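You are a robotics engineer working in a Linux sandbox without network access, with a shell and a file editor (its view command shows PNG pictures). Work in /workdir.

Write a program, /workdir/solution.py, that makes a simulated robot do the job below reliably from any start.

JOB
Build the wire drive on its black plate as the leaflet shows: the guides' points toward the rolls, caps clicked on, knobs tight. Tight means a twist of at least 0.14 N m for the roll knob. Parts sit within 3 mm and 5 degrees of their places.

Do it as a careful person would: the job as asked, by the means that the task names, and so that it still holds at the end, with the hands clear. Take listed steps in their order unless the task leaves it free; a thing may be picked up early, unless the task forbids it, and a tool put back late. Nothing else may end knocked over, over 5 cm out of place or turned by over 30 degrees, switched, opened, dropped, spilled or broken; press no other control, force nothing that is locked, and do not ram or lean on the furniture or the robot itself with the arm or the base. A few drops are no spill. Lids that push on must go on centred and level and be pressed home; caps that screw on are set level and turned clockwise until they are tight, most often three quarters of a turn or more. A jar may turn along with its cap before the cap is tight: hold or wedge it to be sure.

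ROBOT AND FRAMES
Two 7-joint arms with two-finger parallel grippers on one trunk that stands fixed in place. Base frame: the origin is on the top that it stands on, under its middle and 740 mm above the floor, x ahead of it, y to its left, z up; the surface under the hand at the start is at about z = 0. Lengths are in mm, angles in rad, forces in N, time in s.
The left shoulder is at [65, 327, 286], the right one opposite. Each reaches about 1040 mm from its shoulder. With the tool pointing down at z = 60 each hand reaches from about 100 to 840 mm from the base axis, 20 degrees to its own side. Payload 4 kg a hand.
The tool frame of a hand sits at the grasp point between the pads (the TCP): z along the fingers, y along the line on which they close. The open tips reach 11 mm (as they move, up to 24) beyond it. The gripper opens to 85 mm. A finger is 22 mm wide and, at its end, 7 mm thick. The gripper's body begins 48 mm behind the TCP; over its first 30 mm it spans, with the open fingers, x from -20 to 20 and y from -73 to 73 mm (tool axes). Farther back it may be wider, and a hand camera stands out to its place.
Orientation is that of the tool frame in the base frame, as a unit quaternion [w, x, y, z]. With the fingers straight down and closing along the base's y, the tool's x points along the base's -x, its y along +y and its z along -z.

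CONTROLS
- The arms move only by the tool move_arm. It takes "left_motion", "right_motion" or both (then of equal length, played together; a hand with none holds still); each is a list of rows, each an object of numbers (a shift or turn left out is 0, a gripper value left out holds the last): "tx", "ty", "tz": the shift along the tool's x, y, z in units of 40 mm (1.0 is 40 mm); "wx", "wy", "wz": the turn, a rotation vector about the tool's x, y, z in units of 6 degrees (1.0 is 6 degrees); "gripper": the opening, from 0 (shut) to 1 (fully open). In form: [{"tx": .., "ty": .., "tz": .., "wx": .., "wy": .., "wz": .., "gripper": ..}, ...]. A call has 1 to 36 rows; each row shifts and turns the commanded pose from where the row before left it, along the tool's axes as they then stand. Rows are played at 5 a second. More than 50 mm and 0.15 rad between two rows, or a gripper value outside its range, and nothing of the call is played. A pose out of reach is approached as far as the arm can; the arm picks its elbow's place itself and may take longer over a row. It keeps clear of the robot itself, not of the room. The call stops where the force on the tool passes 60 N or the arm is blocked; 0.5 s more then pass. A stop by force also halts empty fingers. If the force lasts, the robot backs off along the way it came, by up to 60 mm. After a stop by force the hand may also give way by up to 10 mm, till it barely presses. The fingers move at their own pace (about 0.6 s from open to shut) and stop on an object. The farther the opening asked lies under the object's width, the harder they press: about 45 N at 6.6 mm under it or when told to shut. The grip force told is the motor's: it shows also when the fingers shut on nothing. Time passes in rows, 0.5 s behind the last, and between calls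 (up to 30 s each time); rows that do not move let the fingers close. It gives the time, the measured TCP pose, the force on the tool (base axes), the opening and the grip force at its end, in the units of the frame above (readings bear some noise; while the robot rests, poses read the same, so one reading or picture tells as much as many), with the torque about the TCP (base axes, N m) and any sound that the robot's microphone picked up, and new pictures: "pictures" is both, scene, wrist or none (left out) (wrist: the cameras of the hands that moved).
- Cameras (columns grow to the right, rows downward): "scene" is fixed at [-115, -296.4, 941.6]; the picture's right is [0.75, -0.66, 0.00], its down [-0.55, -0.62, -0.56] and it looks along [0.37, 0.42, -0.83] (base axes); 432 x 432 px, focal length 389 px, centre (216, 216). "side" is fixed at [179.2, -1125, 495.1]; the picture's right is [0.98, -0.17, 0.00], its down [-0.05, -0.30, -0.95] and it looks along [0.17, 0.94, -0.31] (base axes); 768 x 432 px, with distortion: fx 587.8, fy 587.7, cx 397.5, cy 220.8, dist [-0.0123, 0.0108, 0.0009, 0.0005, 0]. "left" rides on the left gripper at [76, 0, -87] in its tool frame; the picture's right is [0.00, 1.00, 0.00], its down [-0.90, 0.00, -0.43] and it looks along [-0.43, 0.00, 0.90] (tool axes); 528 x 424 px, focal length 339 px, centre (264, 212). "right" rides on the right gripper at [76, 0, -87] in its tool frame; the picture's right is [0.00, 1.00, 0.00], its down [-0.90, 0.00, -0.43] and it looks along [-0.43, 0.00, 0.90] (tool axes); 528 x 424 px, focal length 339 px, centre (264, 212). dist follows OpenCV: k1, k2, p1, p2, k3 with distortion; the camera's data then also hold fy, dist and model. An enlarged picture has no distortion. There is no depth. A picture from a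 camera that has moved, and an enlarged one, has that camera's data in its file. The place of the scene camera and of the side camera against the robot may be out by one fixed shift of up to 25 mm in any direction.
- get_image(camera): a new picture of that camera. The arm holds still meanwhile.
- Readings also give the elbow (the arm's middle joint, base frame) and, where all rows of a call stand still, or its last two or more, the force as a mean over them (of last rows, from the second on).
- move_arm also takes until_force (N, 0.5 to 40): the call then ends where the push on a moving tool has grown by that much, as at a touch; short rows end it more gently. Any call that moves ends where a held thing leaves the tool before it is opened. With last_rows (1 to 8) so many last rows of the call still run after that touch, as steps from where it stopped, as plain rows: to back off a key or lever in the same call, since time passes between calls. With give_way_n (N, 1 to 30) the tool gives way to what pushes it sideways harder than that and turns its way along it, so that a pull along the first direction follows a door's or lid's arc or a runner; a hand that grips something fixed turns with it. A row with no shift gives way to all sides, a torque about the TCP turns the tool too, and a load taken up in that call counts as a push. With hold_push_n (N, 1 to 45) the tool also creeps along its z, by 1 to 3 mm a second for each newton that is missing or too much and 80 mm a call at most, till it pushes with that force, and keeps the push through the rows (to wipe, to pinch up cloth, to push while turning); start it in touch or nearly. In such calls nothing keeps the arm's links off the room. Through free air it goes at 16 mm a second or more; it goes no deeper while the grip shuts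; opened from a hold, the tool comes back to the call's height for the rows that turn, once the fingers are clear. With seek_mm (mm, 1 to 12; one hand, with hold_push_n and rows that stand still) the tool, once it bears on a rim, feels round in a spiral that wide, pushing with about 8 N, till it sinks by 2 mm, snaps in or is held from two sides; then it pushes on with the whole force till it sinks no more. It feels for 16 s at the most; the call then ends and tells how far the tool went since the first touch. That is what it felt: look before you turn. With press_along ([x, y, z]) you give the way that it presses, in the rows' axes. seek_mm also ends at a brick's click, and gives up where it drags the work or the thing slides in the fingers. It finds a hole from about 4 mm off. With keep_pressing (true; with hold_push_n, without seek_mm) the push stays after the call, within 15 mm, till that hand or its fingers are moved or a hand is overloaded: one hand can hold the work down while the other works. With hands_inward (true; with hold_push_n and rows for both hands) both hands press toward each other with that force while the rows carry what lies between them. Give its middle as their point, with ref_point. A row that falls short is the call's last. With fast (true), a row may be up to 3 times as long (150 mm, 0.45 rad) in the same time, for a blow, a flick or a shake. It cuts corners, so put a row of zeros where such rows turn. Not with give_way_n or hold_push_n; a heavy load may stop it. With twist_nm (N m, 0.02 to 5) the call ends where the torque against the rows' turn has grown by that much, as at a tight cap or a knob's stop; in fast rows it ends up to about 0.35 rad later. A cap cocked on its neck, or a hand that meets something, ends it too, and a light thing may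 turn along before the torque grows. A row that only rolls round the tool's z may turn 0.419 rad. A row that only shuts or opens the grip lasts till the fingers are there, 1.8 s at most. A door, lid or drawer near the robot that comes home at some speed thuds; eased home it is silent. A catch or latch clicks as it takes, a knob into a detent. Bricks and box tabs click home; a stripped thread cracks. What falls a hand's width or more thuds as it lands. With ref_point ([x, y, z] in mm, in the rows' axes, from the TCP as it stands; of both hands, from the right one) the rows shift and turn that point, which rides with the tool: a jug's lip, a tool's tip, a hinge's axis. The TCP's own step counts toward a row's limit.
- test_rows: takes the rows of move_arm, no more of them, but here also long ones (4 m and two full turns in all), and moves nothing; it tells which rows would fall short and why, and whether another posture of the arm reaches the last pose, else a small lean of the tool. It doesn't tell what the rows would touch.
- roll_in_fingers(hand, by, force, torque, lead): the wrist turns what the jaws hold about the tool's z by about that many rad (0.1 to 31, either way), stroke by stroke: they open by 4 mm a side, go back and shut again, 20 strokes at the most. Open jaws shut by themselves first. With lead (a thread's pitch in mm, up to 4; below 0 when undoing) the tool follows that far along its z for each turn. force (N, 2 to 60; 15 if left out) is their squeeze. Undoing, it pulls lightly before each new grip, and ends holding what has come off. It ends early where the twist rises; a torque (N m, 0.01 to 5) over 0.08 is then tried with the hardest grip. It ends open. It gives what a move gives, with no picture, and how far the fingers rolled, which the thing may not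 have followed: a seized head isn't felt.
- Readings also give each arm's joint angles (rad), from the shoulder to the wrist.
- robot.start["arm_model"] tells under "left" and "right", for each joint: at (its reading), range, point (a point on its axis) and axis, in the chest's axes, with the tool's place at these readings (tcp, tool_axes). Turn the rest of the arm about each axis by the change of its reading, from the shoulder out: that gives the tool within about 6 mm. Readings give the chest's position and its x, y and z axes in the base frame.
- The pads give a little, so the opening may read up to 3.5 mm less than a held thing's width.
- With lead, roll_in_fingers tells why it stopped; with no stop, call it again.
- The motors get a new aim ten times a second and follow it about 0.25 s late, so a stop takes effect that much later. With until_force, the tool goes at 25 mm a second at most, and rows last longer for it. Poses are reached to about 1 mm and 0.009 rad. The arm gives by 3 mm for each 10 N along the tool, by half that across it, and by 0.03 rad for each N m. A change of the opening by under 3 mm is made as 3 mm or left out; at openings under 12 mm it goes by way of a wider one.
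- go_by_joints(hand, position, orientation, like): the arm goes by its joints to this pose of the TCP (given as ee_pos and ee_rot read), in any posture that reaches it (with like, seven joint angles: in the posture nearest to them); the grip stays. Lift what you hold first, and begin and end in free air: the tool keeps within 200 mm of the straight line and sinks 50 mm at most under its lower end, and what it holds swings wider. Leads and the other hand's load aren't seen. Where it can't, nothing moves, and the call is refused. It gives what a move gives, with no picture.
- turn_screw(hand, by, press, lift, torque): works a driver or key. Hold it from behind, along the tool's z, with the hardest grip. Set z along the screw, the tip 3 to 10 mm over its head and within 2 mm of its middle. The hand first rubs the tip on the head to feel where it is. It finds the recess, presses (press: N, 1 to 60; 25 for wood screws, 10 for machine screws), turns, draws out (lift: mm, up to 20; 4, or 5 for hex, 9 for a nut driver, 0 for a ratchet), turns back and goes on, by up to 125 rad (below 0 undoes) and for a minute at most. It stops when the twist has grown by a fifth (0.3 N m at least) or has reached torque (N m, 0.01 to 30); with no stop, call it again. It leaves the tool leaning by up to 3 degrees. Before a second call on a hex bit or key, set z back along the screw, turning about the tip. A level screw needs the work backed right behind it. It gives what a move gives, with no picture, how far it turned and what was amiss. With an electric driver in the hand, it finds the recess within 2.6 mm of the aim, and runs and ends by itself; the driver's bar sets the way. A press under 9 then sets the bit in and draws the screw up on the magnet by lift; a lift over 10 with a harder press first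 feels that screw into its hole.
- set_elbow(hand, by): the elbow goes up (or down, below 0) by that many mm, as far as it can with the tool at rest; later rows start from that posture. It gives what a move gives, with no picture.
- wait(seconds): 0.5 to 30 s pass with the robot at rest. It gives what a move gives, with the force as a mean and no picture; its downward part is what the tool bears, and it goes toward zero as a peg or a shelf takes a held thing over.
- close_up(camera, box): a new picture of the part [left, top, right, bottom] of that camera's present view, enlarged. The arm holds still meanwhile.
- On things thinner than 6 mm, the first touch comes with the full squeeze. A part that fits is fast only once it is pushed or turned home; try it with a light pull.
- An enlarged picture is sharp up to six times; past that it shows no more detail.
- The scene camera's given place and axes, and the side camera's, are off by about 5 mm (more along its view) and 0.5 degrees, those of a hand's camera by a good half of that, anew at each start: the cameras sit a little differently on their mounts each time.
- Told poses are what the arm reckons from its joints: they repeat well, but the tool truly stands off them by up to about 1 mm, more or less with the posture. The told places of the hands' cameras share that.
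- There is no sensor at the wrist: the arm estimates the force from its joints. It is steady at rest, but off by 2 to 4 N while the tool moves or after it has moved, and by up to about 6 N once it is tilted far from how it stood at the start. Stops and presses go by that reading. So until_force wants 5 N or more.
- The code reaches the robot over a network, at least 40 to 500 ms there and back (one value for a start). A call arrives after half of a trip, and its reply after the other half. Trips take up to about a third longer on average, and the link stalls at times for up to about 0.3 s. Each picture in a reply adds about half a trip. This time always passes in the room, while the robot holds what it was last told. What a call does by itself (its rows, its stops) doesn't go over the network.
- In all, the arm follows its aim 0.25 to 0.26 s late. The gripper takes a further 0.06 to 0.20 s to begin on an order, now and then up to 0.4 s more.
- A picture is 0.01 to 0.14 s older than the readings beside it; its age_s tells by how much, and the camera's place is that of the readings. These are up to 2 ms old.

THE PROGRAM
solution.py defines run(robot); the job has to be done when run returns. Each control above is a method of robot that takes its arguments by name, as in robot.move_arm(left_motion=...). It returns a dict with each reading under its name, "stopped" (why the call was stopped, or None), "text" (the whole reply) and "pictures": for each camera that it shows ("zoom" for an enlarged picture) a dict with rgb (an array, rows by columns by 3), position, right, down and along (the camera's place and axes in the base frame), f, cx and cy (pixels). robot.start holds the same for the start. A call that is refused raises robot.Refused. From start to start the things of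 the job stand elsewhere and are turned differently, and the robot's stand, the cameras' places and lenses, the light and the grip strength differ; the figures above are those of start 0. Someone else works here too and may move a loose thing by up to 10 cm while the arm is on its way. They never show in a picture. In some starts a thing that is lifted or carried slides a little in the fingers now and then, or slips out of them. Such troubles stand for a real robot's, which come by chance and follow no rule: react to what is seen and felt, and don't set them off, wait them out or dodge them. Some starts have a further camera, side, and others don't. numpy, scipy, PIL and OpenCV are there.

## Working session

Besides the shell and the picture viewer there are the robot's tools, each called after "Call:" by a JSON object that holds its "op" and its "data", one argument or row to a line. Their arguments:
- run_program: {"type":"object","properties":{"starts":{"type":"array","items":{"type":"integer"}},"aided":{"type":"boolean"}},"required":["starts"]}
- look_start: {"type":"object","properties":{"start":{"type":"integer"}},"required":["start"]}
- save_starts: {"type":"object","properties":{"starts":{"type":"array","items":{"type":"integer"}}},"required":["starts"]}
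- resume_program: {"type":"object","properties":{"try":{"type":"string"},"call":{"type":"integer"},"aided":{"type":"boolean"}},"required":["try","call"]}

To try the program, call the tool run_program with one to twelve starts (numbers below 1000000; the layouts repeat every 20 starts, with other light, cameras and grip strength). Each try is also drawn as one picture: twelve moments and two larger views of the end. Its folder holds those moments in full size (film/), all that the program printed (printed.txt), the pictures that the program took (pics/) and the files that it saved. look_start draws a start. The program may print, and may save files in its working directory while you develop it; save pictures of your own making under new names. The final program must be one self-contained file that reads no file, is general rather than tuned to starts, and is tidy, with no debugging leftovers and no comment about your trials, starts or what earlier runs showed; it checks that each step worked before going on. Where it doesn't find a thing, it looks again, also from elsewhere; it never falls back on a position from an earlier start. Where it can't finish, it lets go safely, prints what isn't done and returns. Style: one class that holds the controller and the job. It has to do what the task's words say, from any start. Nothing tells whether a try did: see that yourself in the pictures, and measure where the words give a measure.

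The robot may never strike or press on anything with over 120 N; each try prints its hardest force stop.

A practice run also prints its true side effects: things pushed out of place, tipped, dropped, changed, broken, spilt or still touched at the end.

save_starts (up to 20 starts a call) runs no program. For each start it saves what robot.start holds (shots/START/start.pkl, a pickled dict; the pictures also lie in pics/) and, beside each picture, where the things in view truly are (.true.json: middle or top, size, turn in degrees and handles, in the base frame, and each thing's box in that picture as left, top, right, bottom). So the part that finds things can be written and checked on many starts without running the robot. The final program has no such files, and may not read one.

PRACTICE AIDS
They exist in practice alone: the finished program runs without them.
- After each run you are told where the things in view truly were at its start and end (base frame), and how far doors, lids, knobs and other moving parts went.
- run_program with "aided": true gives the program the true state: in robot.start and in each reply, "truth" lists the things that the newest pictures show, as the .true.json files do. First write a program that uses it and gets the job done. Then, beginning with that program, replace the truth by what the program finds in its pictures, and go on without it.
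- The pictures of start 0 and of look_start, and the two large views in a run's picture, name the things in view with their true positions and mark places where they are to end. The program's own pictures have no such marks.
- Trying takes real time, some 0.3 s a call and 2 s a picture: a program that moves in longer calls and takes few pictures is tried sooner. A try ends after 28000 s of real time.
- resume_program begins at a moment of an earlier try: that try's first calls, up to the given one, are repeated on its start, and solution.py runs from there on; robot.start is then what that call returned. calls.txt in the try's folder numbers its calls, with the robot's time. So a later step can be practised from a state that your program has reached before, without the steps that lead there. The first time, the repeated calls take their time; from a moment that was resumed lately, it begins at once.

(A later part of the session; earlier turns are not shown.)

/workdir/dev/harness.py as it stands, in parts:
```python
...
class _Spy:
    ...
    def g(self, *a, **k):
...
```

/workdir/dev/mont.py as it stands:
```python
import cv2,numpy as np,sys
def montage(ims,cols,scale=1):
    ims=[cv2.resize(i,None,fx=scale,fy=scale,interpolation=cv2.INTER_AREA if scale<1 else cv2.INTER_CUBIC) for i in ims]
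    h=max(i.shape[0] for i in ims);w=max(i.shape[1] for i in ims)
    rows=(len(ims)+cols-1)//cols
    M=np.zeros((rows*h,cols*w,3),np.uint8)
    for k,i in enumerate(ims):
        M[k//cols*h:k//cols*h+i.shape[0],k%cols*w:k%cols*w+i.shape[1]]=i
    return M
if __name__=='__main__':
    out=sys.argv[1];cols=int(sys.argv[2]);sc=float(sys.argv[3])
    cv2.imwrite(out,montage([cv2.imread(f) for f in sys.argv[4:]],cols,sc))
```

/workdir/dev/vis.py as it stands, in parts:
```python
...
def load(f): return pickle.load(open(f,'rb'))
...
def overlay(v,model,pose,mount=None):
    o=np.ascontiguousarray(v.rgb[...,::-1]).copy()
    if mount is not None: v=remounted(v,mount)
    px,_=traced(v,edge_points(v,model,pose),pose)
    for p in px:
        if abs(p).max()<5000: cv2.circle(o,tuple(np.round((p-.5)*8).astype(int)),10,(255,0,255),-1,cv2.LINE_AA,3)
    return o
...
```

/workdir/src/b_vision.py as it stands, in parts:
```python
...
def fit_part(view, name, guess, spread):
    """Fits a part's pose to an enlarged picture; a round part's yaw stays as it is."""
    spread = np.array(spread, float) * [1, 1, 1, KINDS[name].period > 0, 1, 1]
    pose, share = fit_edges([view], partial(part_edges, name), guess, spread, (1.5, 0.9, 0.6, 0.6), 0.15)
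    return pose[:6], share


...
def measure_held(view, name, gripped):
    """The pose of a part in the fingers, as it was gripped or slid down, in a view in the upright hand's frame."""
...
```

```bash
cd /workdir; cat > /tmp/t2.py <<'E'
import sys; sys.path.insert(0,'/workdir/dev')
from vis import *
ims=[]
for r in ('012','013_start1','013_start2','013_start3','013_start4'):
    F=load(f'/workdir/data/fits_{r}.pkl')
    for f in F:
        if 'guide' in f['name'] and abs(f['spread'][2]-0.3)<1e-6:
            v=SimpleNamespace(**f['views'][0]); g=np.array(f['guess'],float)
            pose,share=measure_held(v,f['name'],g)
            p2,s2=fit_part(v,f['name'],pose,[4,.5,4,0,0,0]); p2,s2=fit_part(v,f['name'],p2,[4,.5,4,0,0,0])
            p3,s3=fit_part(v,f['name'],pose,[4,.5,4,2,2,4]);p3,s3=fit_part(v,f['name'],p3,[4,.5,4,2,2,4])
            print(r,f['n'],f['name'][:6],round(g[3]),(pose-g)[:3],round(share,2),'|',(p2-g)[:3],round(s2,2),'|',p3-g,round(s3,2))
            if share<0.75: ims.append(overlay(v,partial(part_edges,f['name']),pose))
cv2.imwrite('/tmp/m.png',np.vstack([np.hstack(ims[:2]),np.hstack(ims[2:4])]))
E
python3 /tmp/t2.py
```

```text
013_start1 296 inlet  270 [0.08 0.24 0.03] 1.0 | [-0.48  0.27  0.68] 1.0 | [-0.8   0.26  1.59 -0.26  0.18 -0.57] 1.0
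013_start1 313 inlet  270 [0.32 0.1  0.04] 1.0 | [0.11 0.16 0.3 ] 1.0 | [ 0.91  0.11 -1.73  0.2  -0.19  1.82] 1.0
013_start1 336 middle 0 [0.   0.1  0.02] 0.86 | [-0.61  0.19  0.7 ] 0.92 | [-0.03  0.16 -0.63 -0.08 -0.11  1.08] 1.0
013_start1 359 outlet 360 [0.5  0.21 0.05] 0.61 | [-0.67  0.39  1.33] 0.86 | [-0.85  0.34  0.09 -0.27 -0.2   2.42] 0.89
013_start2 254 inlet  90 [-0.01  0.57 -4.65] 0.74 | [ 1.15  0.56 -6.07] 0.92 | [ 1.17  0.6  -7.15 -0.41  0.44  1.45] 1.0
013_start2 274 middle -180 [-0.01  0.03 -0.78] 0.97 | [-0.23  0.07 -0.49] 0.97 | [ 0.41  0.   -1.96 -0.26  0.29  1.6 ] 1.0
013_start2 297 outlet 360 [-0.15  0.18 -0.02] 0.64 | [-0.93  0.36  0.79] 0.86 | [-1.45  0.3  -0.62 -0.58  0.    2.87] 0.89
013_start3 275 inlet  540 [ 0.24  0.26 -0.01] 0.73 | [ 0.8   0.34 -0.65] 0.73 | [ 1.32  0.34 -2.1   0.11 -0.19  1.29] 1.0
013_start3 298 middle 0 [-0.11 -0.32 -0.02] 0.78 | [ 0.1  -0.38 -0.28] 0.83 | [ 0.96 -0.37 -2.24  0.03  0.07  1.5 ] 0.95
013_start3 318 outlet 180 [ 0.13 -0.07 -0.03] 0.97 | [ 0.66 -0.11 -0.67] 0.89 | [ 1.25 -0.1  -2.16 -0.4   0.5   1.38] 1.0
013_start4 292 inlet  0 [ 0.01 -0.39 -0.76] 0.89 | [ 0.26 -0.34 -1.03] 0.89 | [-1.12 -0.36 -0.38  0.02 -0.2   1.88] 0.86
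013_start4 313 middle -180 [ 0.37 -0.11  0.02] 0.81 | [ 0.4  -0.13 -0.02] 0.81 | [ 1.28 -0.09 -1.99 -0.03  0.04  1.47] 1.0
```

View /tmp/m.png

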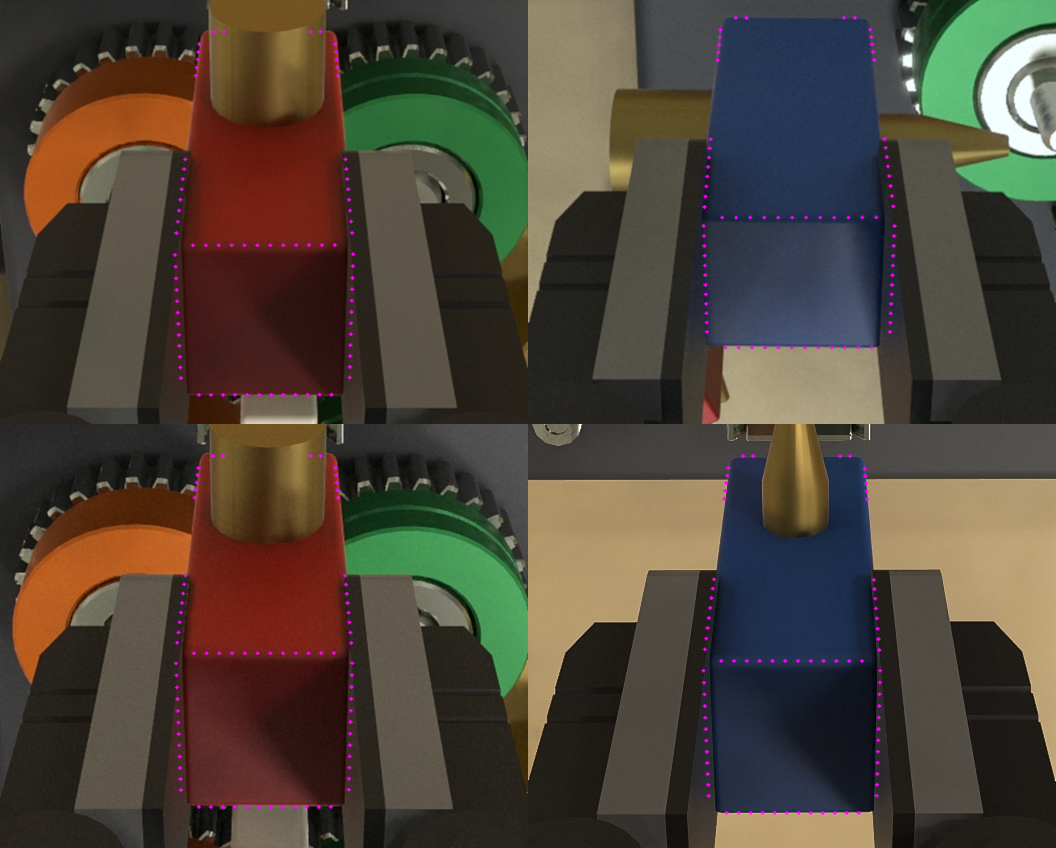

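Call:
{"op": "run_program", "data": {
  "starts": [5,6,7,8,9,10,11,12,13,14,15,16]
}}

```text
start 5: the program ran to its end; ended at 1040 s after 475 calls; force stops 0; side effects: none; picture: runs/015_start5/film.png
truly, at the start (base frame, mm): drive gear middle [110.0, 174.0, 12.0], turned -155.0 degrees; roll gear middle [357.0, 376.0, 12.0], turned 36.0 degrees; grooved feed roll middle [192.0, -128.0, 7.0], turned 19.0 degrees; roll gear middle [360.0, 293.0, 12.0], turned 94.0 degrees; grooved feed roll middle [455.0, -99.0, 7.0], turned -49.0 degrees; roll gear middle [123.0, -38.0, 12.0], turned -91.0 degrees; plain feed roll middle [186.0, 85.0, 7.0], turned -43.0 degrees; roll gear middle [227.0, 401.0, 12.0], turned -161.0 degrees; plain feed roll middle [460.0, -311.0, 7.0], turned 34.0 degrees; inlet wire guide middle [187.0, 18.0, 21.0], turned 167.0 degrees; middle wire guide middle [572.0, 350.0, 21.0], turned 132.0 degrees; outlet wire guide middle [428.0, 250.0, 21.0], turned 82.0 degrees; roll knob middle [254.0, -272.0, 14.0], turned 94.0 degrees; roll knob middle [432.0, 95.0, 14.0], turned -106.0 degrees; axle cap middle [290.0, -175.0, 8.0], turned -57.0 degrees; axle cap middle [434.0, -193.0, 8.0], turned 18.0 degrees
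truly, at the end (base frame, mm): drive gear middle [292.0, -10.0, 62.0], turned 180.0 degrees; roll gear middle [364.0, 25.0, 62.0], turned -7.0 degrees; grooved feed roll middle [323.0, -45.0, 67.0], turned 49.0 degrees; roll gear middle [323.0, -45.0, 62.0], turned 94.0 degrees; grooved feed roll middle [324.0, 24.0, 67.0], turned -49.0 degrees; roll gear middle [324.0, 25.0, 62.0], turned -31.0 degrees; plain feed roll middle [365.0, 24.0, 67.0], turned -43.0 degrees; roll gear middle [364.0, -45.0, 62.0], turned 154.0 degrees; plain feed roll middle [364.0, -45.0, 67.0], turned 19.0 degrees; inlet wire guide middle [344.0, 63.0, 71.0], turned -90.0 degrees; middle wire guide middle [344.0, -10.0, 71.0], turned 90.0 degrees; outlet wire guide middle [344.0, -83.0, 71.0], turned 90.0 degrees; roll knob middle [323.0, -45.0, 88.0], turned 100.0 degrees; roll knob middle [323.0, 25.0, 88.0], turned -106.0 degrees; axle cap middle [364.0, 25.0, 82.0], turned -57.0 degrees; axle cap middle [364.0, -45.0, 82.0], turned 17.0 degrees
Starting over with the front right gear: the fingers missed the roll gear.
calls 475 t 1039.9 cpu 28 troubles [' the fingers missed the roll gear']

start 6: the program ran to its end; ended at 361 s after 231 calls; force stops 0; side effects: wd roll2 is still touched; picture: runs/015_start6/film.png
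truly, at the start (base frame, mm): drive gear middle [287.0, 296.0, 12.0], turned 134.0 degrees; roll gear middle [142.0, 373.0, 12.0], turned 104.0 degrees; grooved feed roll middle [294.0, -361.0, 7.0], turned -108.0 degrees; roll gear middle [110.0, 58.0, 12.0], turned 19.0 degrees; grooved feed roll middle [182.0, -135.0, 7.0], turned -106.0 degrees; roll gear middle [259.0, 402.0, 12.0], turned 52.0 degrees; plain feed roll middle [136.0, -39.0, 7.0], turned 94.0 degrees; roll gear middle [410.0, 197.0, 12.0], turned -98.0 degrees; plain feed roll middle [223.0, 34.0, 7.0], turned 82.0 degrees; inlet wire guide middle [487.0, 337.0, 21.0], turned 79.0 degrees; middle wire guide middle [319.0, 187.0, 21.0], turned -52.0 degrees; outlet wire guide middle [516.0, 425.0, 21.0], turned -48.0 degrees; roll knob middle [436.0, 137.0, 14.0], turned 50.0 degrees; roll knob middle [363.0, -160.0, 14.0], turned 110.0 degrees; axle cap middle [224.0, -254.0, 8.0], turned -100.0 degrees; axle cap middle [374.0, -239.0, 8.0], turned -97.0 degrees
truly, at the end (base frame, mm): drive gear middle [292.0, 40.0, 62.0], turned -180.0 degrees; roll gear middle [364.0, 5.0, 62.0], turned 108.0 degrees; grooved feed roll middle [294.0, -361.0, 7.0], turned -108.0 degrees; roll gear middle [324.0, 5.0, 62.0], turned 50.0 degrees; grooved feed roll middle [182.0, -135.0, 7.0], turned -106.0 degrees; roll gear middle [364.0, 75.0, 62.0], turned 108.0 degrees; plain feed roll middle [246.0, -540.0, 333.0], turned 100.0 degrees; plain feed roll middle [364.0, 75.0, 67.0], turned 79.0 degrees; inlet wire guide middle [487.0, 337.0, 21.0], turned 79.0 degrees; middle wire guide middle [319.0, 187.0, 21.0], turned -52.0 degrees; outlet wire guide middle [516.0, 425.0, 21.0], turned -48.0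 degrees; roll knob middle [436.0, 137.0, 14.0], turned 50.0 degrees; roll knob middle [363.0, -160.0, 14.0], turned 110.0 degrees; axle cap middle [224.0, -254.0, 8.0], turned -100.0 degrees; axle cap middle [374.0, -239.0, 8.0], turned -97.0 degrees; axle cap middle [274.0, -99.0, 8.0], turned 116.0 degrees
Starting over with the right plain roll: the plain roll doesn't show in the fingers as it should.
Stopped: the plain roll doesn't show in the fingers as it should.
Not fitted: right plain roll, left grooved roll, right grooved roll, inlet guide, middle guide, outlet guide, left cap, right cap, drive gear's cap, left knob, right knob
calls 231 t 361.1 cpu 16 troubles [" the plain roll doesn't show in the fingers as it should", " the plain roll doesn't show in the fingers as it should", " the plain roll doesn't show in the fingers as it should", " the plain roll doesn't show in the fingers as it should", " the plain roll doesn't show in the fingers as it should", " the plain roll doesn't show in the fingers as it should", " the plain roll doesn't show in the fingers as it should"]

start 7: the program ran to its end; ended at 1025 s after 452 calls; force stops 0; side effects: none; picture: runs/015_start7/film.png
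truly, at the start (base frame, mm): drive gear middle [303.0, 230.0, 12.0], turned -67.0 degrees; roll gear middle [218.0, 206.0, 12.0], turned -78.0 degrees; grooved feed roll middle [373.0, -114.0, 7.0], turned 24.0 degrees; roll gear middle [424.0, 345.0, 12.0], turned 19.0 degrees; grooved feed roll middle [283.0, -93.0, 7.0], turned 156.0 degrees; roll gear middle [190.0, 422.0, 12.0], turned 141.0 degrees; plain feed roll middle [114.0, 38.0, 7.0], turned 1.0 degrees; roll gear middle [248.0, 334.0, 12.0], turned 133.0 degrees; plain feed roll middle [385.0, -283.0, 7.0], turned 98.0 degrees; inlet wire guide middle [141.0, 155.0, 21.0], turned -71.0 degrees; middle wire guide middle [183.0, 348.0, 21.0], turned -90.0 degrees; outlet wire guide middle [408.0, 72.0, 21.0], turned 74.0 degrees; roll knob middle [169.0, -135.0, 14.0], turned 50.0 degrees; roll knob middle [88.0, -56.0, 14.0], turned -128.0 degrees; axle cap middle [284.0, -158.0, 8.0], turned -168.0 degrees; axle cap middle [346.0, -402.0, 8.0], turned 55.0 degrees
truly, at the end (base frame, mm): drive gear middle [242.0, 40.0, 62.0], turned 0.0 degrees; roll gear middle [273.0, 75.0, 62.0], turned -77.0 degrees; grooved feed roll middle [273.0, 74.0, 67.0], turned -5.0 degrees; roll gear middle [273.0, 5.0, 62.0], turned 62.0 degrees; grooved feed roll middle [273.0, 6.0, 67.0], turned -145.0 degrees; roll gear middle [314.0, 5.0, 62.0], turned 77.0 degrees; plain feed roll middle [314.0, 5.0, 67.0], turned -27.0 degrees; roll gear middle [315.0, 75.0, 62.0], turned 164.0 degrees; plain feed roll middle [315.0, 75.0, 67.0], turned 97.0 degrees; inlet wire guide middle [294.0, 113.0, 71.0], turned -90.0 degrees; middle wire guide middle [294.0, 40.0, 71.0], turned -90.0 degrees; outlet wire guide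 middle [294.0, -33.0, 71.0], turned 90.0 degrees; roll knob middle [273.0, 75.0, 88.0], turned 51.0 degrees; roll knob middle [273.0, 5.0, 88.0], turned 172.0 degrees; axle cap middle [314.0, 5.0, 82.0], turned -108.0 degrees; axle cap middle [314.0, 75.0, 82.0], turned 55.0 degrees
calls 452 t 1025.1 cpu 27 troubles []

start 8: the program ran to its end; ended at 1155 s after 465 calls; force stops 0; side effects: none; picture: runs/015_start8/film.png
truly, at the start (base frame, mm): drive gear middle [552.0, 403.0, 12.0], turned 139.0 degrees; roll gear middle [450.0, 232.0, 12.0], turned -105.0 degrees; grooved feed roll middle [261.0, -25.0, 7.0], turned 98.0 degrees; roll gear middle [224.0, 128.0, 12.0], turned -45.0 degrees; grooved feed roll middle [473.0, -294.0, 7.0], turned -89.0 degrees; roll gear middle [322.0, 483.0, 12.0], turned 19.0 degrees; plain feed roll middle [481.0, -182.0, 7.0], turned 75.0 degrees; roll gear middle [624.0, 519.0, 12.0], turned 58.0 degrees; plain feed roll middle [185.0, -87.0, 7.0], turned 81.0 degrees; inlet wire guide middle [325.0, 311.0, 21.0], turned -22.0 degrees; middle wire guide middle [306.0, 252.0, 21.0], turned -100.0 degrees; outlet wire guide middle [160.0, 391.0, 21.0], turned -48.0 degrees; roll knob middle [485.0, 140.0, 14.0], turned -131.0 degrees; roll knob middle [426.0, -357.0, 14.0], turned 151.0 degrees; axle cap middle [346.0, -348.0, 8.0], turned -8.0 degrees; axle cap middle [513.0, 41.0, 8.0], turned 34.0 degrees
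truly, at the end (base frame, mm): drive gear middle [342.0, 90.0, 62.0], turned -180.0 degrees; roll gear middle [373.0, 55.0, 62.0], turned -75.0 degrees; grooved feed roll middle [374.0, 54.0, 67.0], turned 83.0 degrees; roll gear middle [414.0, 125.0, 62.0], turned -29.0 degrees; grooved feed roll middle [373.0, 126.0, 67.0], turned -29.0 degrees; roll gear middle [373.0, 125.0, 62.0], turned -24.0 degrees; plain feed roll middle [415.0, 54.0, 67.0], turned 135.0 degrees; roll gear middle [415.0, 55.0, 62.0], turned 14.0 degrees; plain feed roll middle [414.0, 125.0, 67.0], turned 97.0 degrees; inlet wire guide middle [394.0, 163.0, 71.0], turned -91.0 degrees; middle wire guide middle [394.0, 90.0, 71.0], turned -90.0 degrees; outlet wire guide middle [394.0, 17.0, 71.0], turned 90.0 degrees; roll knob middle [373.0, 55.0, 88.0], turned -128.0 degrees; roll knob middle [373.0, 125.0, 88.0], turned 156.0 degrees; axle cap middle [342.0, 90.0, 82.0], turned -9.0 degrees; axle cap middle [414.0, 55.0, 82.0], turned 34.0 degrees
Starting over with the middle guide: the middle guide isn't where it was seen.
Starting over with the middle guide: the middle guide isn't where it was seen.
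Starting over with the right knob: the fingers missed the knob.
calls 465 t 1154.6 cpu 30 troubles [" the middle guide isn't where it was seen", " the middle guide isn't where it was seen", ' the fingers missed the knob']

start 9: the program ran to its end; ended at 404 s after 223 calls; force stops 0; side effects: wd roll1 is still touched; picture: runs/015_start9/film.png
truly, at the start (base frame, mm): drive gear middle [298.0, 284.0, 12.0], turned 66.0 degrees; roll gear middle [266.0, -218.0, 12.0], turned 151.0 degrees; grooved feed roll middle [292.0, -300.0, 7.0], turned -98.0 degrees; roll gear middle [227.0, 255.0, 12.0], turned 4.0 degrees; grooved feed roll middle [516.0, -34.0, 7.0], turned 113.0 degrees; roll gear middle [622.0, 301.0, 12.0], turned -140.0 degrees; plain feed roll middle [232.0, -47.0, 7.0], turned -147.0 degrees; roll gear middle [275.0, 75.0, 12.0], turned 38.0 degrees; plain feed roll middle [513.0, -384.0, 7.0], turned -77.0 degrees; inlet wire guide middle [211.0, 110.0, 21.0], turned 122.0 degrees; middle wire guide middle [466.0, 342.0, 21.0], turned -174.0 degrees; outlet wire guide middle [148.0, 345.0, 21.0], turned -90.0 degrees; roll knob middle [379.0, -223.0, 14.0], turned -165.0 degrees; roll knob middle [312.0, -137.0, 14.0], turned 55.0 degrees; axle cap middle [205.0, -386.0, 8.0], turned 129.0 degrees; axle cap middle [455.0, -245.0, 8.0], turned -106.0 degrees
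truly, at the end (base frame, mm): drive gear middle [342.0, -10.0, 62.0], turned 90.0 degrees; roll gear middle [414.0, -45.0, 62.0], turned 152.0 degrees; grooved feed roll middle [292.0, -300.0, 7.0], turned -98.0 degrees; roll gear middle [373.0, 25.0, 62.0], turned 31.0 degrees; grooved feed roll middle [251.0, -540.0, 326.0], turned 157.0 degrees; roll gear middle [415.0, 25.0, 62.0], turned -165.0 degrees; plain feed roll middle [415.0, 26.0, 67.0], turned -147.0 degrees; roll gear middle [373.0, -45.0, 62.0], turned 23.0 degrees; plain feed roll middle [414.0, -45.0, 67.0], turned -3.0 degrees; inlet wire guide middle [211.0, 110.0, 21.0], turned 122.0 degrees; middle wire guide middle [466.0, 342.0, 21.0], turned -174.0 degrees; outlet wire guide middle [148.0, 345.0, 21.0], turned -90.0 degrees; roll knob middle [379.0, -223.0, 14.0], turned -165.0 degrees; roll knob middle [312.0, -137.0, 14.0], turned 55.0 degrees; axle cap middle [205.0, -386.0, 8.0], turned 129.0 degrees; axle cap middle [455.0, -245.0, 8.0], turned -106.0 degrees
Starting over with the left grooved roll: the grooved roll doesn't show in the fingers as it should.
Stopped: the grooved roll doesn't show in the fingers as it should.
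Not fitted: left grooved roll, right grooved roll, inlet guide, middle guide, outlet guide, left cap, right cap, drive gear's cap, left knob, right knob
calls 223 t 404.2 cpu 15 troubles [" the grooved roll doesn't show in the fingers as it should", " the grooved roll doesn't show in the fingers as it should", " the grooved roll doesn't show in the fingers as it should", " the grooved roll doesn't show in the fingers as it should", " the grooved roll doesn't show in the fingers as it should", " the grooved roll doesn't show in the fingers as it should", " the grooved roll doesn't show in the fingers as it should"]

start 10: the program ran to its end; ended at 1013 s after 434 calls; force stops 0; side effects: none; picture: runs/015_start10/film.png
truly, at the start (base frame, mm): drive gear middle [343.0, 213.0, 12.0], turned -113.0 degrees; roll gear middle [171.0, 84.0, 12.0], turned -29.0 degrees; grooved feed roll middle [145.0, 7.0, 7.0], turned -77.0 degrees; roll gear middle [421.0, 283.0, 12.0], turned 176.0 degrees; grooved feed roll middle [233.0, -432.0, 7.0], turned 98.0 degrees; roll gear middle [422.0, 82.0, 12.0], turned -84.0 degrees; plain feed roll middle [153.0, -117.0, 7.0], turned -102.0 degrees; roll gear middle [265.0, 149.0, 12.0], turned -48.0 degrees; plain feed roll middle [52.0, -110.0, 7.0], turned -159.0 degrees; inlet wire guide middle [288.0, 285.0, 21.0], turned 141.0 degrees; middle wire guide middle [233.0, 367.0, 21.0], turned -31.0 degrees; outlet wire guide middle [161.0, 170.0, 21.0], turned -172.0 degrees; roll knob middle [408.0, -459.0, 14.0], turned 65.0 degrees; roll knob middle [204.0, 8.0, 14.0], turned 87.0 degrees; axle cap middle [251.0, -178.0, 8.0], turned 68.0 degrees; axle cap middle [164.0, -189.0, 8.0], turned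 -5.0 degrees
truly, at the end (base frame, mm): drive gear middle [292.0, -10.0, 62.0], turned -90.0 degrees; roll gear middle [323.0, -45.0, 62.0], turned -59.0 degrees; grooved feed roll middle [324.0, 25.0, 67.0], turned -47.0 degrees; roll gear middle [365.0, 26.0, 62.0], turned 146.0 degrees; grooved feed roll middle [323.0, -45.0, 67.0], turned 141.0 degrees; roll gear middle [365.0, -44.0, 62.0], turned -84.0 degrees; plain feed roll middle [365.0, 26.0, 67.0], turned -102.0 degrees; roll gear middle [324.0, 25.0, 62.0], turned -18.0 degrees; plain feed roll middle [364.0, -44.0, 67.0], turned 171.0 degrees; inlet wire guide middle [344.0, 63.0, 71.0], turned -90.0 degrees; middle wire guide middle [344.0, -9.0, 71.0], turned -90.0 degrees; outlet wire guide middle [344.0, -83.0, 71.0], turned 90.0 degrees; roll knob middle [324.0, -45.0, 88.0], turned 140.0 degrees; roll knob middle [323.0, 25.0, 88.0], turned 90.0 degrees; axle cap middle [292.0, -10.0, 82.0], turned 69.0 degrees; axle cap middle [365.0, -45.0, 82.0], turned 70.0 degrees
calls 434 t 1012.6 cpu 28 troubles []

start 11: the program ran to its end; ended at 1030 s after 467 calls; force stops 0; side effects: none; picture: runs/015_start11/film.png
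truly, at the start (base frame, mm): drive gear middle [459.0, 327.0, 12.0], turned -76.0 degrees; roll gear middle [490.0, 34.0, 12.0], turned 16.0 degrees; grooved feed roll middle [306.0, -175.0, 7.0], turned 8.0 degrees; roll gear middle [475.0, 436.0, 12.0], turned -79.0 degrees; grooved feed roll middle [514.0, -242.0, 7.0], turned 21.0 degrees; roll gear middle [361.0, 377.0, 12.0], turned 72.0 degrees; plain feed roll middle [386.0, -219.0, 7.0], turned 81.0 degrees; roll gear middle [362.0, 158.0, 12.0], turned 43.0 degrees; plain feed roll middle [283.0, -368.0, 7.0], turned 134.0 degrees; inlet wire guide middle [207.0, 241.0, 21.0], turned 136.0 degrees; middle wire guide middle [223.0, 83.0, 21.0], turned -139.0 degrees; outlet wire guide middle [91.0, 198.0, 21.0], turned -28.0 degrees; roll knob middle [506.0, -331.0, 14.0], turned -46.0 degrees; roll knob middle [442.0, -223.0, 14.0], turned 3.0 degrees; axle cap middle [382.0, -420.0, 8.0], turned 170.0 degrees; axle cap middle [451.0, -381.0, 8.0], turned -36.0 degrees
truly, at the end (base frame, mm): drive gear middle [342.0, -10.0, 62.0], turned -90.0 degrees; roll gear middle [415.0, -45.0, 62.0], turned 3.0 degrees; grooved feed roll middle [373.0, 25.0, 67.0], turned 55.0 degrees; roll gear middle [374.0, -45.0, 62.0], turned -74.0 degrees; grooved feed roll middle [374.0, -45.0, 67.0], turned 111.0 degrees; roll gear middle [414.0, 25.0, 62.0], turned 116.0 degrees; plain feed roll middle [415.0, 26.0, 67.0], turned 85.0 degrees; roll gear middle [373.0, 25.0, 62.0], turned 43.0 degrees; plain feed roll middle [415.0, -45.0, 67.0], turned 169.0 degrees; inlet wire guide middle [394.0, 63.0, 71.0], turned -90.0 degrees; middle wire guide middle [394.0, -10.0, 71.0], turned 90.0 degrees; outlet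 wire guide middle [394.0, -83.0, 71.0], turned 90.0 degrees; roll knob middle [373.0, -45.0, 88.0], turned -44.0 degrees; roll knob middle [373.0, 25.0, 88.0], turned 6.0 degrees; axle cap middle [414.0, 25.0, 82.0], turned 169.0 degrees; axle cap middle [414.0, -45.0, 82.0], turned -37.0 degrees
Starting over with the front right gear: the roll gear slipped out of the fingers.
Starting over with the front right gear: the fingers missed the roll gear.
Starting over with the back right gear: the roll gear isn't where it was seen.
Starting over with the middle guide: the middle guide isn't where it was seen.
Starting over with the middle guide: the middle guide isn't where it was seen.
calls 467 t 1029.6 cpu 32 troubles [' the roll gear slipped out of the fingers', ' the fingers missed the roll gear', " the roll gear isn't where it was seen", " the middle guide isn't where it was seen", " the middle guide isn't where it was seen"]

start 12: the program ran to its end; ended at 1041 s after 440 calls; force stops 0; side effects: none; picture: runs/015_start12/film.png
truly, at the start (base frame, mm): drive gear middle [243.0, 56.0, 12.0], turned -127.0 degrees; roll gear middle [500.0, 318.0, 12.0], turned -88.0 degrees; grooved feed roll middle [261.0, -144.0, 7.0], turned -135.0 degrees; roll gear middle [274.0, 171.0, 12.0], turned -15.0 degrees; grooved feed roll middle [437.0, -289.0, 7.0], turned 114.0 degrees; roll gear middle [485.0, 82.0, 12.0], turned 65.0 degrees; plain feed roll middle [132.0, -237.0, 7.0], turned 87.0 degrees; roll gear middle [417.0, 174.0, 12.0], turned -123.0 degrees; plain feed roll middle [186.0, -392.0, 7.0], turned -126.0 degrees; inlet wire guide middle [533.0, 381.0, 21.0], turned -127.0 degrees; middle wire guide middle [433.0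, 255.0, 21.0], turned 93.0 degrees; outlet wire guide middle [409.0, 324.0, 21.0], turned 136.0 degrees; roll knob middle [308.0, -295.0, 14.0], turned -62.0 degrees; roll knob middle [342.0, -469.0, 14.0], turned -139.0 degrees; axle cap middle [587.0, -356.0, 8.0], turned 79.0 degrees; axle cap middle [374.0, -168.0, 8.0], turned 180.0 degrees
truly, at the end (base frame, mm): drive gear middle [342.0, -10.0, 62.0], turned -90.0 degrees; roll gear middle [415.0, -45.0, 62.0], turned -118.0 degrees; grooved feed roll middle [373.0, 25.0, 67.0], turned -151.0 degrees; roll gear middle [373.0, 25.0, 62.0], turned -2.0 degrees; grooved feed roll middle [374.0, -44.0, 67.0], turned -173.0 degrees; roll gear middle [415.0, 26.0, 62.0], turned 65.0 degrees; plain feed roll middle [415.0, 26.0, 67.0], turned 86.0 degrees; roll gear middle [374.0, -44.0, 62.0], turned -153.0 degrees; plain feed roll middle [415.0, -45.0, 67.0], turned -170.0 degrees; inlet wire guide middle [394.0, 63.0, 71.0], turned -90.0 degrees; middle wire guide middle [394.0, -10.0, 71.0], turned 90.0 degrees; outlet wire guide middle [394.0, -83.0, 71.0], turned 90.0 degrees; roll knob middle [374.0, -45.0, 88.0], turned -57.0 degrees; roll knob middle [373.0, 25.0, 88.0], turned -134.0 degrees; axle cap middle [342.0, -10.0, 82.0], turned 139.0 degrees; axle cap middle [415.0, -45.0, 82.0], turned -180.0 degrees
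Starting over with the front left gear: the fingers missed the roll gear.
Starting over with the right knob: the knob isn't where it was seen.
calls 440 t 1041.4 cpu 27 troubles [' the fingers missed the roll gear', " the knob isn't where it was seen"]

start 13: the program ran to its end; ended at 1036 s after 433 calls; force stops 0; side effects: none; picture: runs/015_start13/film.png
truly, at the start (base frame, mm): drive gear middle [330.0, 348.0, 12.0], turned 87.0 degrees; roll gear middle [313.0, 501.0, 12.0], turned -98.0 degrees; grooved feed roll middle [279.0, -139.0, 7.0], turned -130.0 degrees; roll gear middle [547.0, 270.0, 12.0], turned 147.0 degrees; grooved feed roll middle [349.0, -143.0, 7.0], turned -87.0 degrees; roll gear middle [251.0, 26.0, 12.0], turned -62.0 degrees; plain feed roll middle [166.0, -252.0, 7.0], turned -149.0 degrees; roll gear middle [156.0, 91.0, 12.0], turned 146.0 degrees; plain feed roll middle [389.0, -245.0, 7.0], turned -119.0 degrees; inlet wire guide middle [458.0, 242.0, 21.0], turned -5.0 degrees; middle wire guide middle [401.0, 482.0, 21.0], turned -69.0 degrees; outlet wire guide middle [272.0, 232.0, 21.0], turned 123.0 degrees; roll knob middle [449.0, -57.0, 14.0], turned 92.0 degrees; roll knob middle [487.0, -206.0, 14.0], turned -71.0 degrees; axle cap middle [127.0, -74.0, 8.0], turned -70.0 degrees; axle cap middle [254.0, -39.0, 8.0], turned 78.0 degrees
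truly, at the end (base frame, mm): drive gear middle [342.0, 90.0, 62.0], turned 89.0 degrees; roll gear middle [373.0, 55.0, 62.0], turned -127.0 degrees; grooved feed roll middle [373.0, 125.0, 67.0], turned -99.0 degrees; roll gear middle [414.0, 125.0, 62.0], turned 147.0 degrees; grooved feed roll middle [374.0, 55.0, 67.0], turned -86.0 degrees; roll gear middle [373.0, 125.0, 62.0], turned -17.0 degrees; plain feed roll middle [414.0, 56.0, 67.0], turned -150.0 degrees; roll gear middle [414.0, 55.0, 62.0], turned 159.0 degrees; plain feed roll middle [414.0, 124.0, 67.0], turned -119.0 degrees; inlet wire guide middle [394.0, 163.0, 71.0], turned -89.0 degrees; middle wire guide middle [394.0, 90.0, 71.0], turned -90.0 degrees; outlet wire guide middle [394.0, 17.0, 71.0], turned 90.0 degrees; roll knob middle [373.0, 125.0, 88.0], turned 95.0 degrees; roll knob middle [373.0, 55.0, 88.0], turned -22.0 degrees; axle cap middle [414.0, 55.0, 82.0], turned -25.0 degrees; axle cap middle [414.0, 125.0, 82.0], turned 63.0 degrees
calls 433 t 1035.5 cpu 27 troubles []

start 14: the program ran to its end; ended at 1298 s after 540 calls; force stops 0; side effects: none; picture: runs/015_start14/film.png
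truly, at the start (base frame, mm): drive gear middle [342.0, 186.0, 12.0], turned 32.0 degrees; roll gear middle [242.0, 59.0, 12.0], turned -133.0 degrees; grooved feed roll middle [116.0, -230.0, 7.0], turned 51.0 degrees; roll gear middle [107.0, 7.0, 12.0], turned 72.0 degrees; grooved feed roll middle [147.0, -146.0, 7.0], turned 112.0 degrees; roll gear middle [206.0, 245.0, 12.0], turned 98.0 degrees; plain feed roll middle [355.0, -401.0, 7.0], turned 62.0 degrees; roll gear middle [338.0, 94.0, 12.0], turned 164.0 degrees; plain feed roll middle [283.0, -370.0, 7.0], turned 151.0 degrees; inlet wire guide middle [374.0, 324.0, 21.0], turned 131.0 degrees; middle wire guide middle [27.0, 106.0, 21.0], turned -33.0 degrees; outlet wire guide middle [255.0, 160.0, 21.0], turned 84.0 degrees; roll knob middle [251.0, -254.0, 14.0], turned -129.0 degrees; roll knob middle [183.0, -236.0, 14.0], turned 28.0 degrees; axle cap middle [469.0, -401.0, 8.0], turned 134.0 degrees; axle cap middle [302.0, -254.0, 8.0], turned -179.0 degrees
truly, at the end (base frame, mm): drive gear middle [242.0, -110.0, 62.0], turned 0.0 degrees; roll gear middle [273.0, -145.0, 62.0], turned -45.0 degrees; grooved feed roll middle [273.0, -145.0, 67.0], turned 20.0 degrees; roll gear middle [315.0, -145.0, 62.0], turned 88.0 degrees; grooved feed roll middle [273.0, -75.0, 67.0], turned 157.0 degrees; roll gear middle [314.0, -75.0, 62.0], turned 108.0 degrees; plain feed roll middle [314.0, -75.0, 67.0], turned 62.0 degrees; roll gear middle [273.0, -75.0, 62.0], turned 160.0 degrees; plain feed roll middle [315.0, -146.0, 67.0], turned 168.0 degrees; inlet wire guide middle [294.0, -37.0, 71.0], turned -90.0 degrees; middle wire guide middle [294.0, -110.0, 71.0], turned 89.0 degrees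; outlet wire guide middle [294.0, -183.0, 71.0], turned 90.0 degrees; roll knob middle [273.0, -75.0, 88.0], turned -128.0 degrees; roll knob middle [273.0, -145.0, 88.0], turned 28.0 degrees; axle cap middle [314.0, -145.0, 82.0], turned 180.0 degrees; axle cap middle [242.0, -110.0, 82.0], turned -178.0 degrees
Starting over with the drive gear: the fingers missed the drive gear.
Starting over with the right plain roll: the plain roll slipped out of the fingers.
Starting over with the middle guide: the middle guide isn't where it was seen.
Starting over with the middle guide: the middle guide isn't where it was seen.
calls 539 t 1298.2 cpu 36 troubles [' the fingers missed the drive gear', ' the plain roll slipped out of the fingers', " the middle guide isn't where it was seen", " the middle guide isn't where it was seen"]

start 15: the program ran to its end; ended at 431 s after 227 calls; force stops 0; side effects: wd roll2 is still touched; picture: runs/015_start15/film.png
truly, at the start (base frame, mm): drive gear middle [558.0, 266.0, 12.0], turned 29.0 degrees; roll gear middle [251.0, 97.0, 12.0], turned -49.0 degrees; grooved feed roll middle [261.0, -215.0, 7.0], turned -36.0 degrees; roll gear middle [437.0, 423.0, 12.0], turned -89.0 degrees; grooved feed roll middle [189.0, -299.0, 7.0], turned -97.0 degrees; plain feed roll middle [187.0, -61.0, 7.0], turned -17.0 degrees; roll gear middle [232.0, 16.0, 12.0], turned 163.0 degrees; plain feed roll middle [377.0, -213.0, 7.0], turned -40.0 degrees; inlet wire guide middle [381.0, 172.0, 21.0], turned 58.0 degrees; middle wire guide middle [307.0, 160.0, 21.0], turned 114.0 degrees; outlet wire guide middle [337.0, 239.0, 21.0], turned 161.0 degrees; roll knob middle [197.0, -196.0, 14.0], turned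 -162.0 degrees; roll knob middle [482.0, -265.0, 14.0], turned -98.0 degrees; axle cap middle [213.0, -425.0, 8.0], turned -34.0 degrees; axle cap middle [352.0, -355.0, 8.0], turned -37.0 degrees; axle cap middle [361.0, -302.0, 8.0], turned 11.0 degrees
truly, at the end (base frame, mm): drive gear middle [342.0, -10.0, 62.0], turned 0.0 degrees; roll gear middle [374.0, 25.0, 62.0], turned -47.0 degrees; grooved feed roll middle [261.0, -215.0, 7.0], turned -36.0 degrees; roll gear middle [415.0, 25.0, 62.0], turned -44.0 degrees; grooved feed roll middle [189.0, -299.0, 7.0], turned -97.0 degrees; plain feed roll middle [251.0, -540.0, 331.0], turned -56.0 degrees; roll gear middle [374.0, -44.0, 62.0], turned -91.0 degrees; plain feed roll middle [415.0, 25.0, 67.0], turned -41.0 degrees; inlet wire guide middle [381.0, 172.0, 21.0], turned 58.0 degrees; middle wire guide middle [307.0, 160.0, 21.0], turned 114.0 degrees; outlet wire guide middle [337.0, 239.0, 21.0], turned 161.0 degrees; roll knob middle [197.0, -196.0, 14.0], turned -162.0 degrees; roll knob middle [482.0, -265.0, 14.0], turned -98.0 degrees; axle cap middle [213.0, -425.0, 8.0], turned -34.0 degrees; axle cap middle [352.0, -355.0, 8.0], turned -37.0 degrees; axle cap middle [361.0, -302.0, 8.0], turned 11.0 degrees
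Starting over with the front left gear: the fingers missed the roll gear.
Starting over with the right plain roll: the plain roll doesn't show in the fingers as it should.
Stopped: the plain roll doesn't show in the fingers as it should.
Not fitted: right plain roll, left grooved roll, right grooved roll, inlet guide, middle guide, outlet guide, left cap, right cap, drive gear's cap, left knob, right knob
calls 227 t 430.5 cpu 15 troubles [' the fingers missed the roll gear', " the plain roll doesn't show in the fingers as it should", " the plain roll doesn't show in the fingers as it should", " the plain roll doesn't show in the fingers as it should", " the plain roll doesn't show in the fingers as it should", " the plain roll doesn't show in the fingers as it should", " the plain roll doesn't show in the fingers as it should", " the plain roll doesn't show in the fingers as it should"]

start 16: the program ran to its end; ended at 1143 s after 444 calls; force stops 0; side effects: none; picture: runs/015_start16/film.png
truly, at the start (base frame, mm): drive gear middle [542.0, 197.0, 12.0], turned 145.0 degrees; roll gear middle [410.0, 218.0, 12.0], turned 42.0 degrees; grooved feed roll middle [130.0, -144.0, 7.0], turned -120.0 degrees; roll gear middle [186.0, 47.0, 12.0], turned 163.0 degrees; grooved feed roll middle [272.0, -306.0, 7.0], turned 15.0 degrees; roll gear middle [486.0, 297.0, 12.0], turned 84.0 degrees; plain feed roll middle [214.0, -121.0, 7.0], turned -175.0 degrees; roll gear middle [345.0, 387.0, 12.0], turned -98.0 degrees; plain feed roll middle [420.0, -247.0, 7.0], turned -85.0 degrees; inlet wire guide middle [280.0, 421.0, 21.0], turned 49.0 degrees; middle wire guide middle [372.0, 316.0, 21.0], turned 56.0 degrees; outlet wire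 guide middle [609.0, 295.0, 21.0], turned 18.0 degrees; roll knob middle [491.0, -200.0, 14.0], turned 142.0 degrees; roll knob middle [486.0, -119.0, 14.0], turned -49.0 degrees; axle cap middle [269.0, -200.0, 8.0], turned -53.0 degrees; axle cap middle [220.0, -376.0, 8.0], turned 134.0 degrees
truly, at the end (base frame, mm): drive gear middle [342.0, -10.0, 62.0], turned -179.0 degrees; roll gear middle [373.0, 26.0, 62.0], turned 42.0 degrees; grooved feed roll middle [373.0, 25.0, 67.0], turned -73.0 degrees; roll gear middle [373.0, -45.0, 62.0], turned -167.0 degrees; grooved feed roll middle [373.0, -45.0, 67.0], turned 0.0 degrees; roll gear middle [414.0, 26.0, 62.0], turned 130.0 degrees; plain feed roll middle [415.0, 26.0, 67.0], turned -175.0 degrees; roll gear middle [415.0, -45.0, 62.0], turned -98.0 degrees; plain feed roll middle [415.0, -45.0, 67.0], turned -26.0 degrees; inlet wire guide middle [394.0, 63.0, 71.0], turned -90.0 degrees; middle wire guide middle [394.0, -10.0, 71.0], turned 90.0 degrees; outlet wire guide middle [394.0, -83.0, 71.0], turned 90.0 degrees; roll knob middle [374.0, -45.0, 88.0], turned -170.0 degrees; roll knob middle [373.0, 25.0, 88.0], turned -46.0 degrees; axle cap middle [415.0, -45.0, 82.0], turned 7.0 degrees; axle cap middle [342.0, -10.0, 82.0], turned 135.0 degrees
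calls 444 t 1143.3 cpu 25 troubles []
```

```bash
cd /workdir; (python3 dev/replay.py 015_start6 015_start9 015_start15 015_start5 015_start7 015_start8 & python3 dev/replay.py 015_start10 015_start11 015_start12 015_start13 015_start14 015_start16; wait); for s in 6 9 15; do grep -n -m1 "doesn't show" -B14 runs/015_start$s/log.txt | sed 's/ j [-0-9. ]*//' | grep -vE "get_image|close_up|TRAVEL" | cut -c1-200; done
cat > /tmp/t3.py <<'E'
import sys; sys.path.insert(0,'/workdir/dev')
from vis import *
ims=[]
for r in (6,9,15):
    F=load(f'/workdir/data/fits_015_start{r}.pkl')
    f=[f for f in F if f['name']!='plate' and abs(f['spread'][2]-0.3)<1e-6][-2]
    v=SimpleNamespace(**f['views'][0]); g=np.array(f['guess'],float)
    ims.append(overlay(v,partial(part_edges,f['name']),g))
cv2.imwrite('/tmp/m.png',np.hstack(ims))
E
python3 /tmp/t3.py
```

```text
449- 219  327.1       > move r 3 {'until_force': 8} [366.7 5.2 94.5] F [2.8 0.8 -0.4] w 39.1{'stopped': 'stopped in row 1 (right hand): the force on the tool changed by as muc'}
450- 220  344.3       > move r 4 {'hold_push_n': 12, 'seek_mm': 4} [369.3 5.2 91.4] F [-7.9 4.7 5.4] w 39.1{'the right tool went since the first touch': [2.6, 0.0, -0.8]}
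451- 220  344.3         TEXT [t: 344.3 the right tool went since the first touch: [2.6, 0.0, -0.8]]
452- 221  346.4       > move r 8 {'hold_push_n': 12} [372.6 5.0 87.3] F [-5.0 5.5 6.3] w 39.1
453- 221  346.4       = False
454- 222  347.8     > move r 4  [375.9 1.4 131.3] F [1.5 2.2 -2.9] w 39.1
455- 222  347.8     LINE_UP right plain roll
457- 223  349.0         > move r 3  [364.5 5.9 133.0] F [-0.7 -0.3 -2.3] w 39.1
459- 224  349.0       MEASURE_HOLD view
461- 225  349.0         fit_edges plain roll [ -0.07   0.42 -25.11 180.     0.     0.28] d [ 0.01 -0.05  0.    0.    0.   -0.  ] share 0.37
462- 225  349.0         fit_edges plain roll [ -0.15   0.41 -39.07 180.     0.    -0.03] d [-0.01 -0.07 -0.46  0.    0.   -0.31] share 0.47
463: 225  349.0         !! the plain roll doesn't show in the fingers as it should
431- 211  369.9       > move r 3 {'until_force': 8} [374.1 26.9 99.6] F [-1.0 -0.6 1.0] w 40.1{'stopped': 'stopped in row 1 (right hand): the force on the tool changed by as muc'}
432- 212  383.7       > move r 4 {'hold_push_n': 12, 'seek_mm': 4} [371.3 26.8 95.3] F [-0.8 -0.2 0.5] w 40.1{'stopped': 'stopped in row 4 (right hand): it sank and bears again, or is held fro', 'the 
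433- 212  383.7         TEXT [t: 383.7 the right tool went since the first touch: [-2.9, -0.2, -4.2] stopped in row 4 (right hand): it sank and bears again, or is held from two sides; the commanded po
434- 213  386.1       > move r 8 {'hold_push_n': 12} [371.2 27.0 95.1] F [-3.1 -3.6 11.7] w 40.1
435- 213  386.1       = False
436- 214  387.6     > move r 4  [371.2 26.7 137.0] F [-1.3 0.6 -0.5] w 40.1
437- 214  387.6     LINE_UP left grooved roll
439- 215  388.9         > move r 3  [374.8 26.7 134.5] F [-0.1 -0.4 -0.2] w 40.1
441- 216  388.9       MEASURE_HOLD view
443- 217  388.9         fit_edges grooved roll [  0.06   0.58 -26.13 225.     0.     0.1 ] d [-0.18 -0.03 -0.03  0.    0.   -0.  ] share 0.40
444- 217  388.9         fit_edges grooved roll [  0.24   0.68 -27.38 225.     0.     0.3 ] d [0.01 0.06 0.22 0.   0.   0.2 ] share 0.46
445: 217  388.9         !! the grooved roll doesn't show in the fingers as it should
440- 215  395.2       > move r 3 {'until_force': 8} [416.0 -43.8 95.0] F [-1.2 1.1 -0.2] w 39.9{'stopped': 'stopped in row 1 (right hand): the force on the tool changed by as muc'}
441- 216  410.0       > move r 4 {'hold_push_n': 12, 'seek_mm': 4} [415.3 -44.9 90.4] F [-1.2 -0.1 0.4] w 39.1{'stopped': 'stopped in row 4 (right hand): it sank and bears again, or is held fro', 'the
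442- 216  410.0         TEXT [t: 410.0 the right tool went since the first touch: [-0.7, -1.0, -4.5] stopped in row 4 (right hand): it sank and bears again, or is held from two sides; the commanded po
443- 217  412.5       > move r 8 {'hold_push_n': 12} [415.3 -44.8 90.3] F [-4.0 -2.3 10.5] w 39.1
444- 217  412.5       = False
445- 218  414.2     > move r 4  [415.4 -45.5 133.1] F [-0.2 1.1 -0.4] w 39.1
446- 218  414.2     LINE_UP right plain roll
448- 219  415.7         > move r 3  [414.3 -44.6 133.0] F [0.8 0.7 0.9] w 39.1
450- 220  415.7       MEASURE_HOLD view
452- 221  415.7         fit_edges plain roll [ -0.29  -0.45 -25.68 150.     0.     0.08] d [-0.57 -0.08 -0.02  0.    0.   -0.02] share 0.40
453- 221  415.7         fit_edges plain roll [  0.27  -0.6  -29.35 150.     0.    -0.03] d [ 0.   -0.23  0.07  0.    0.   -0.13] share 0.51
454: 221  415.7         !! the plain roll doesn't show in the fingers as it should
```

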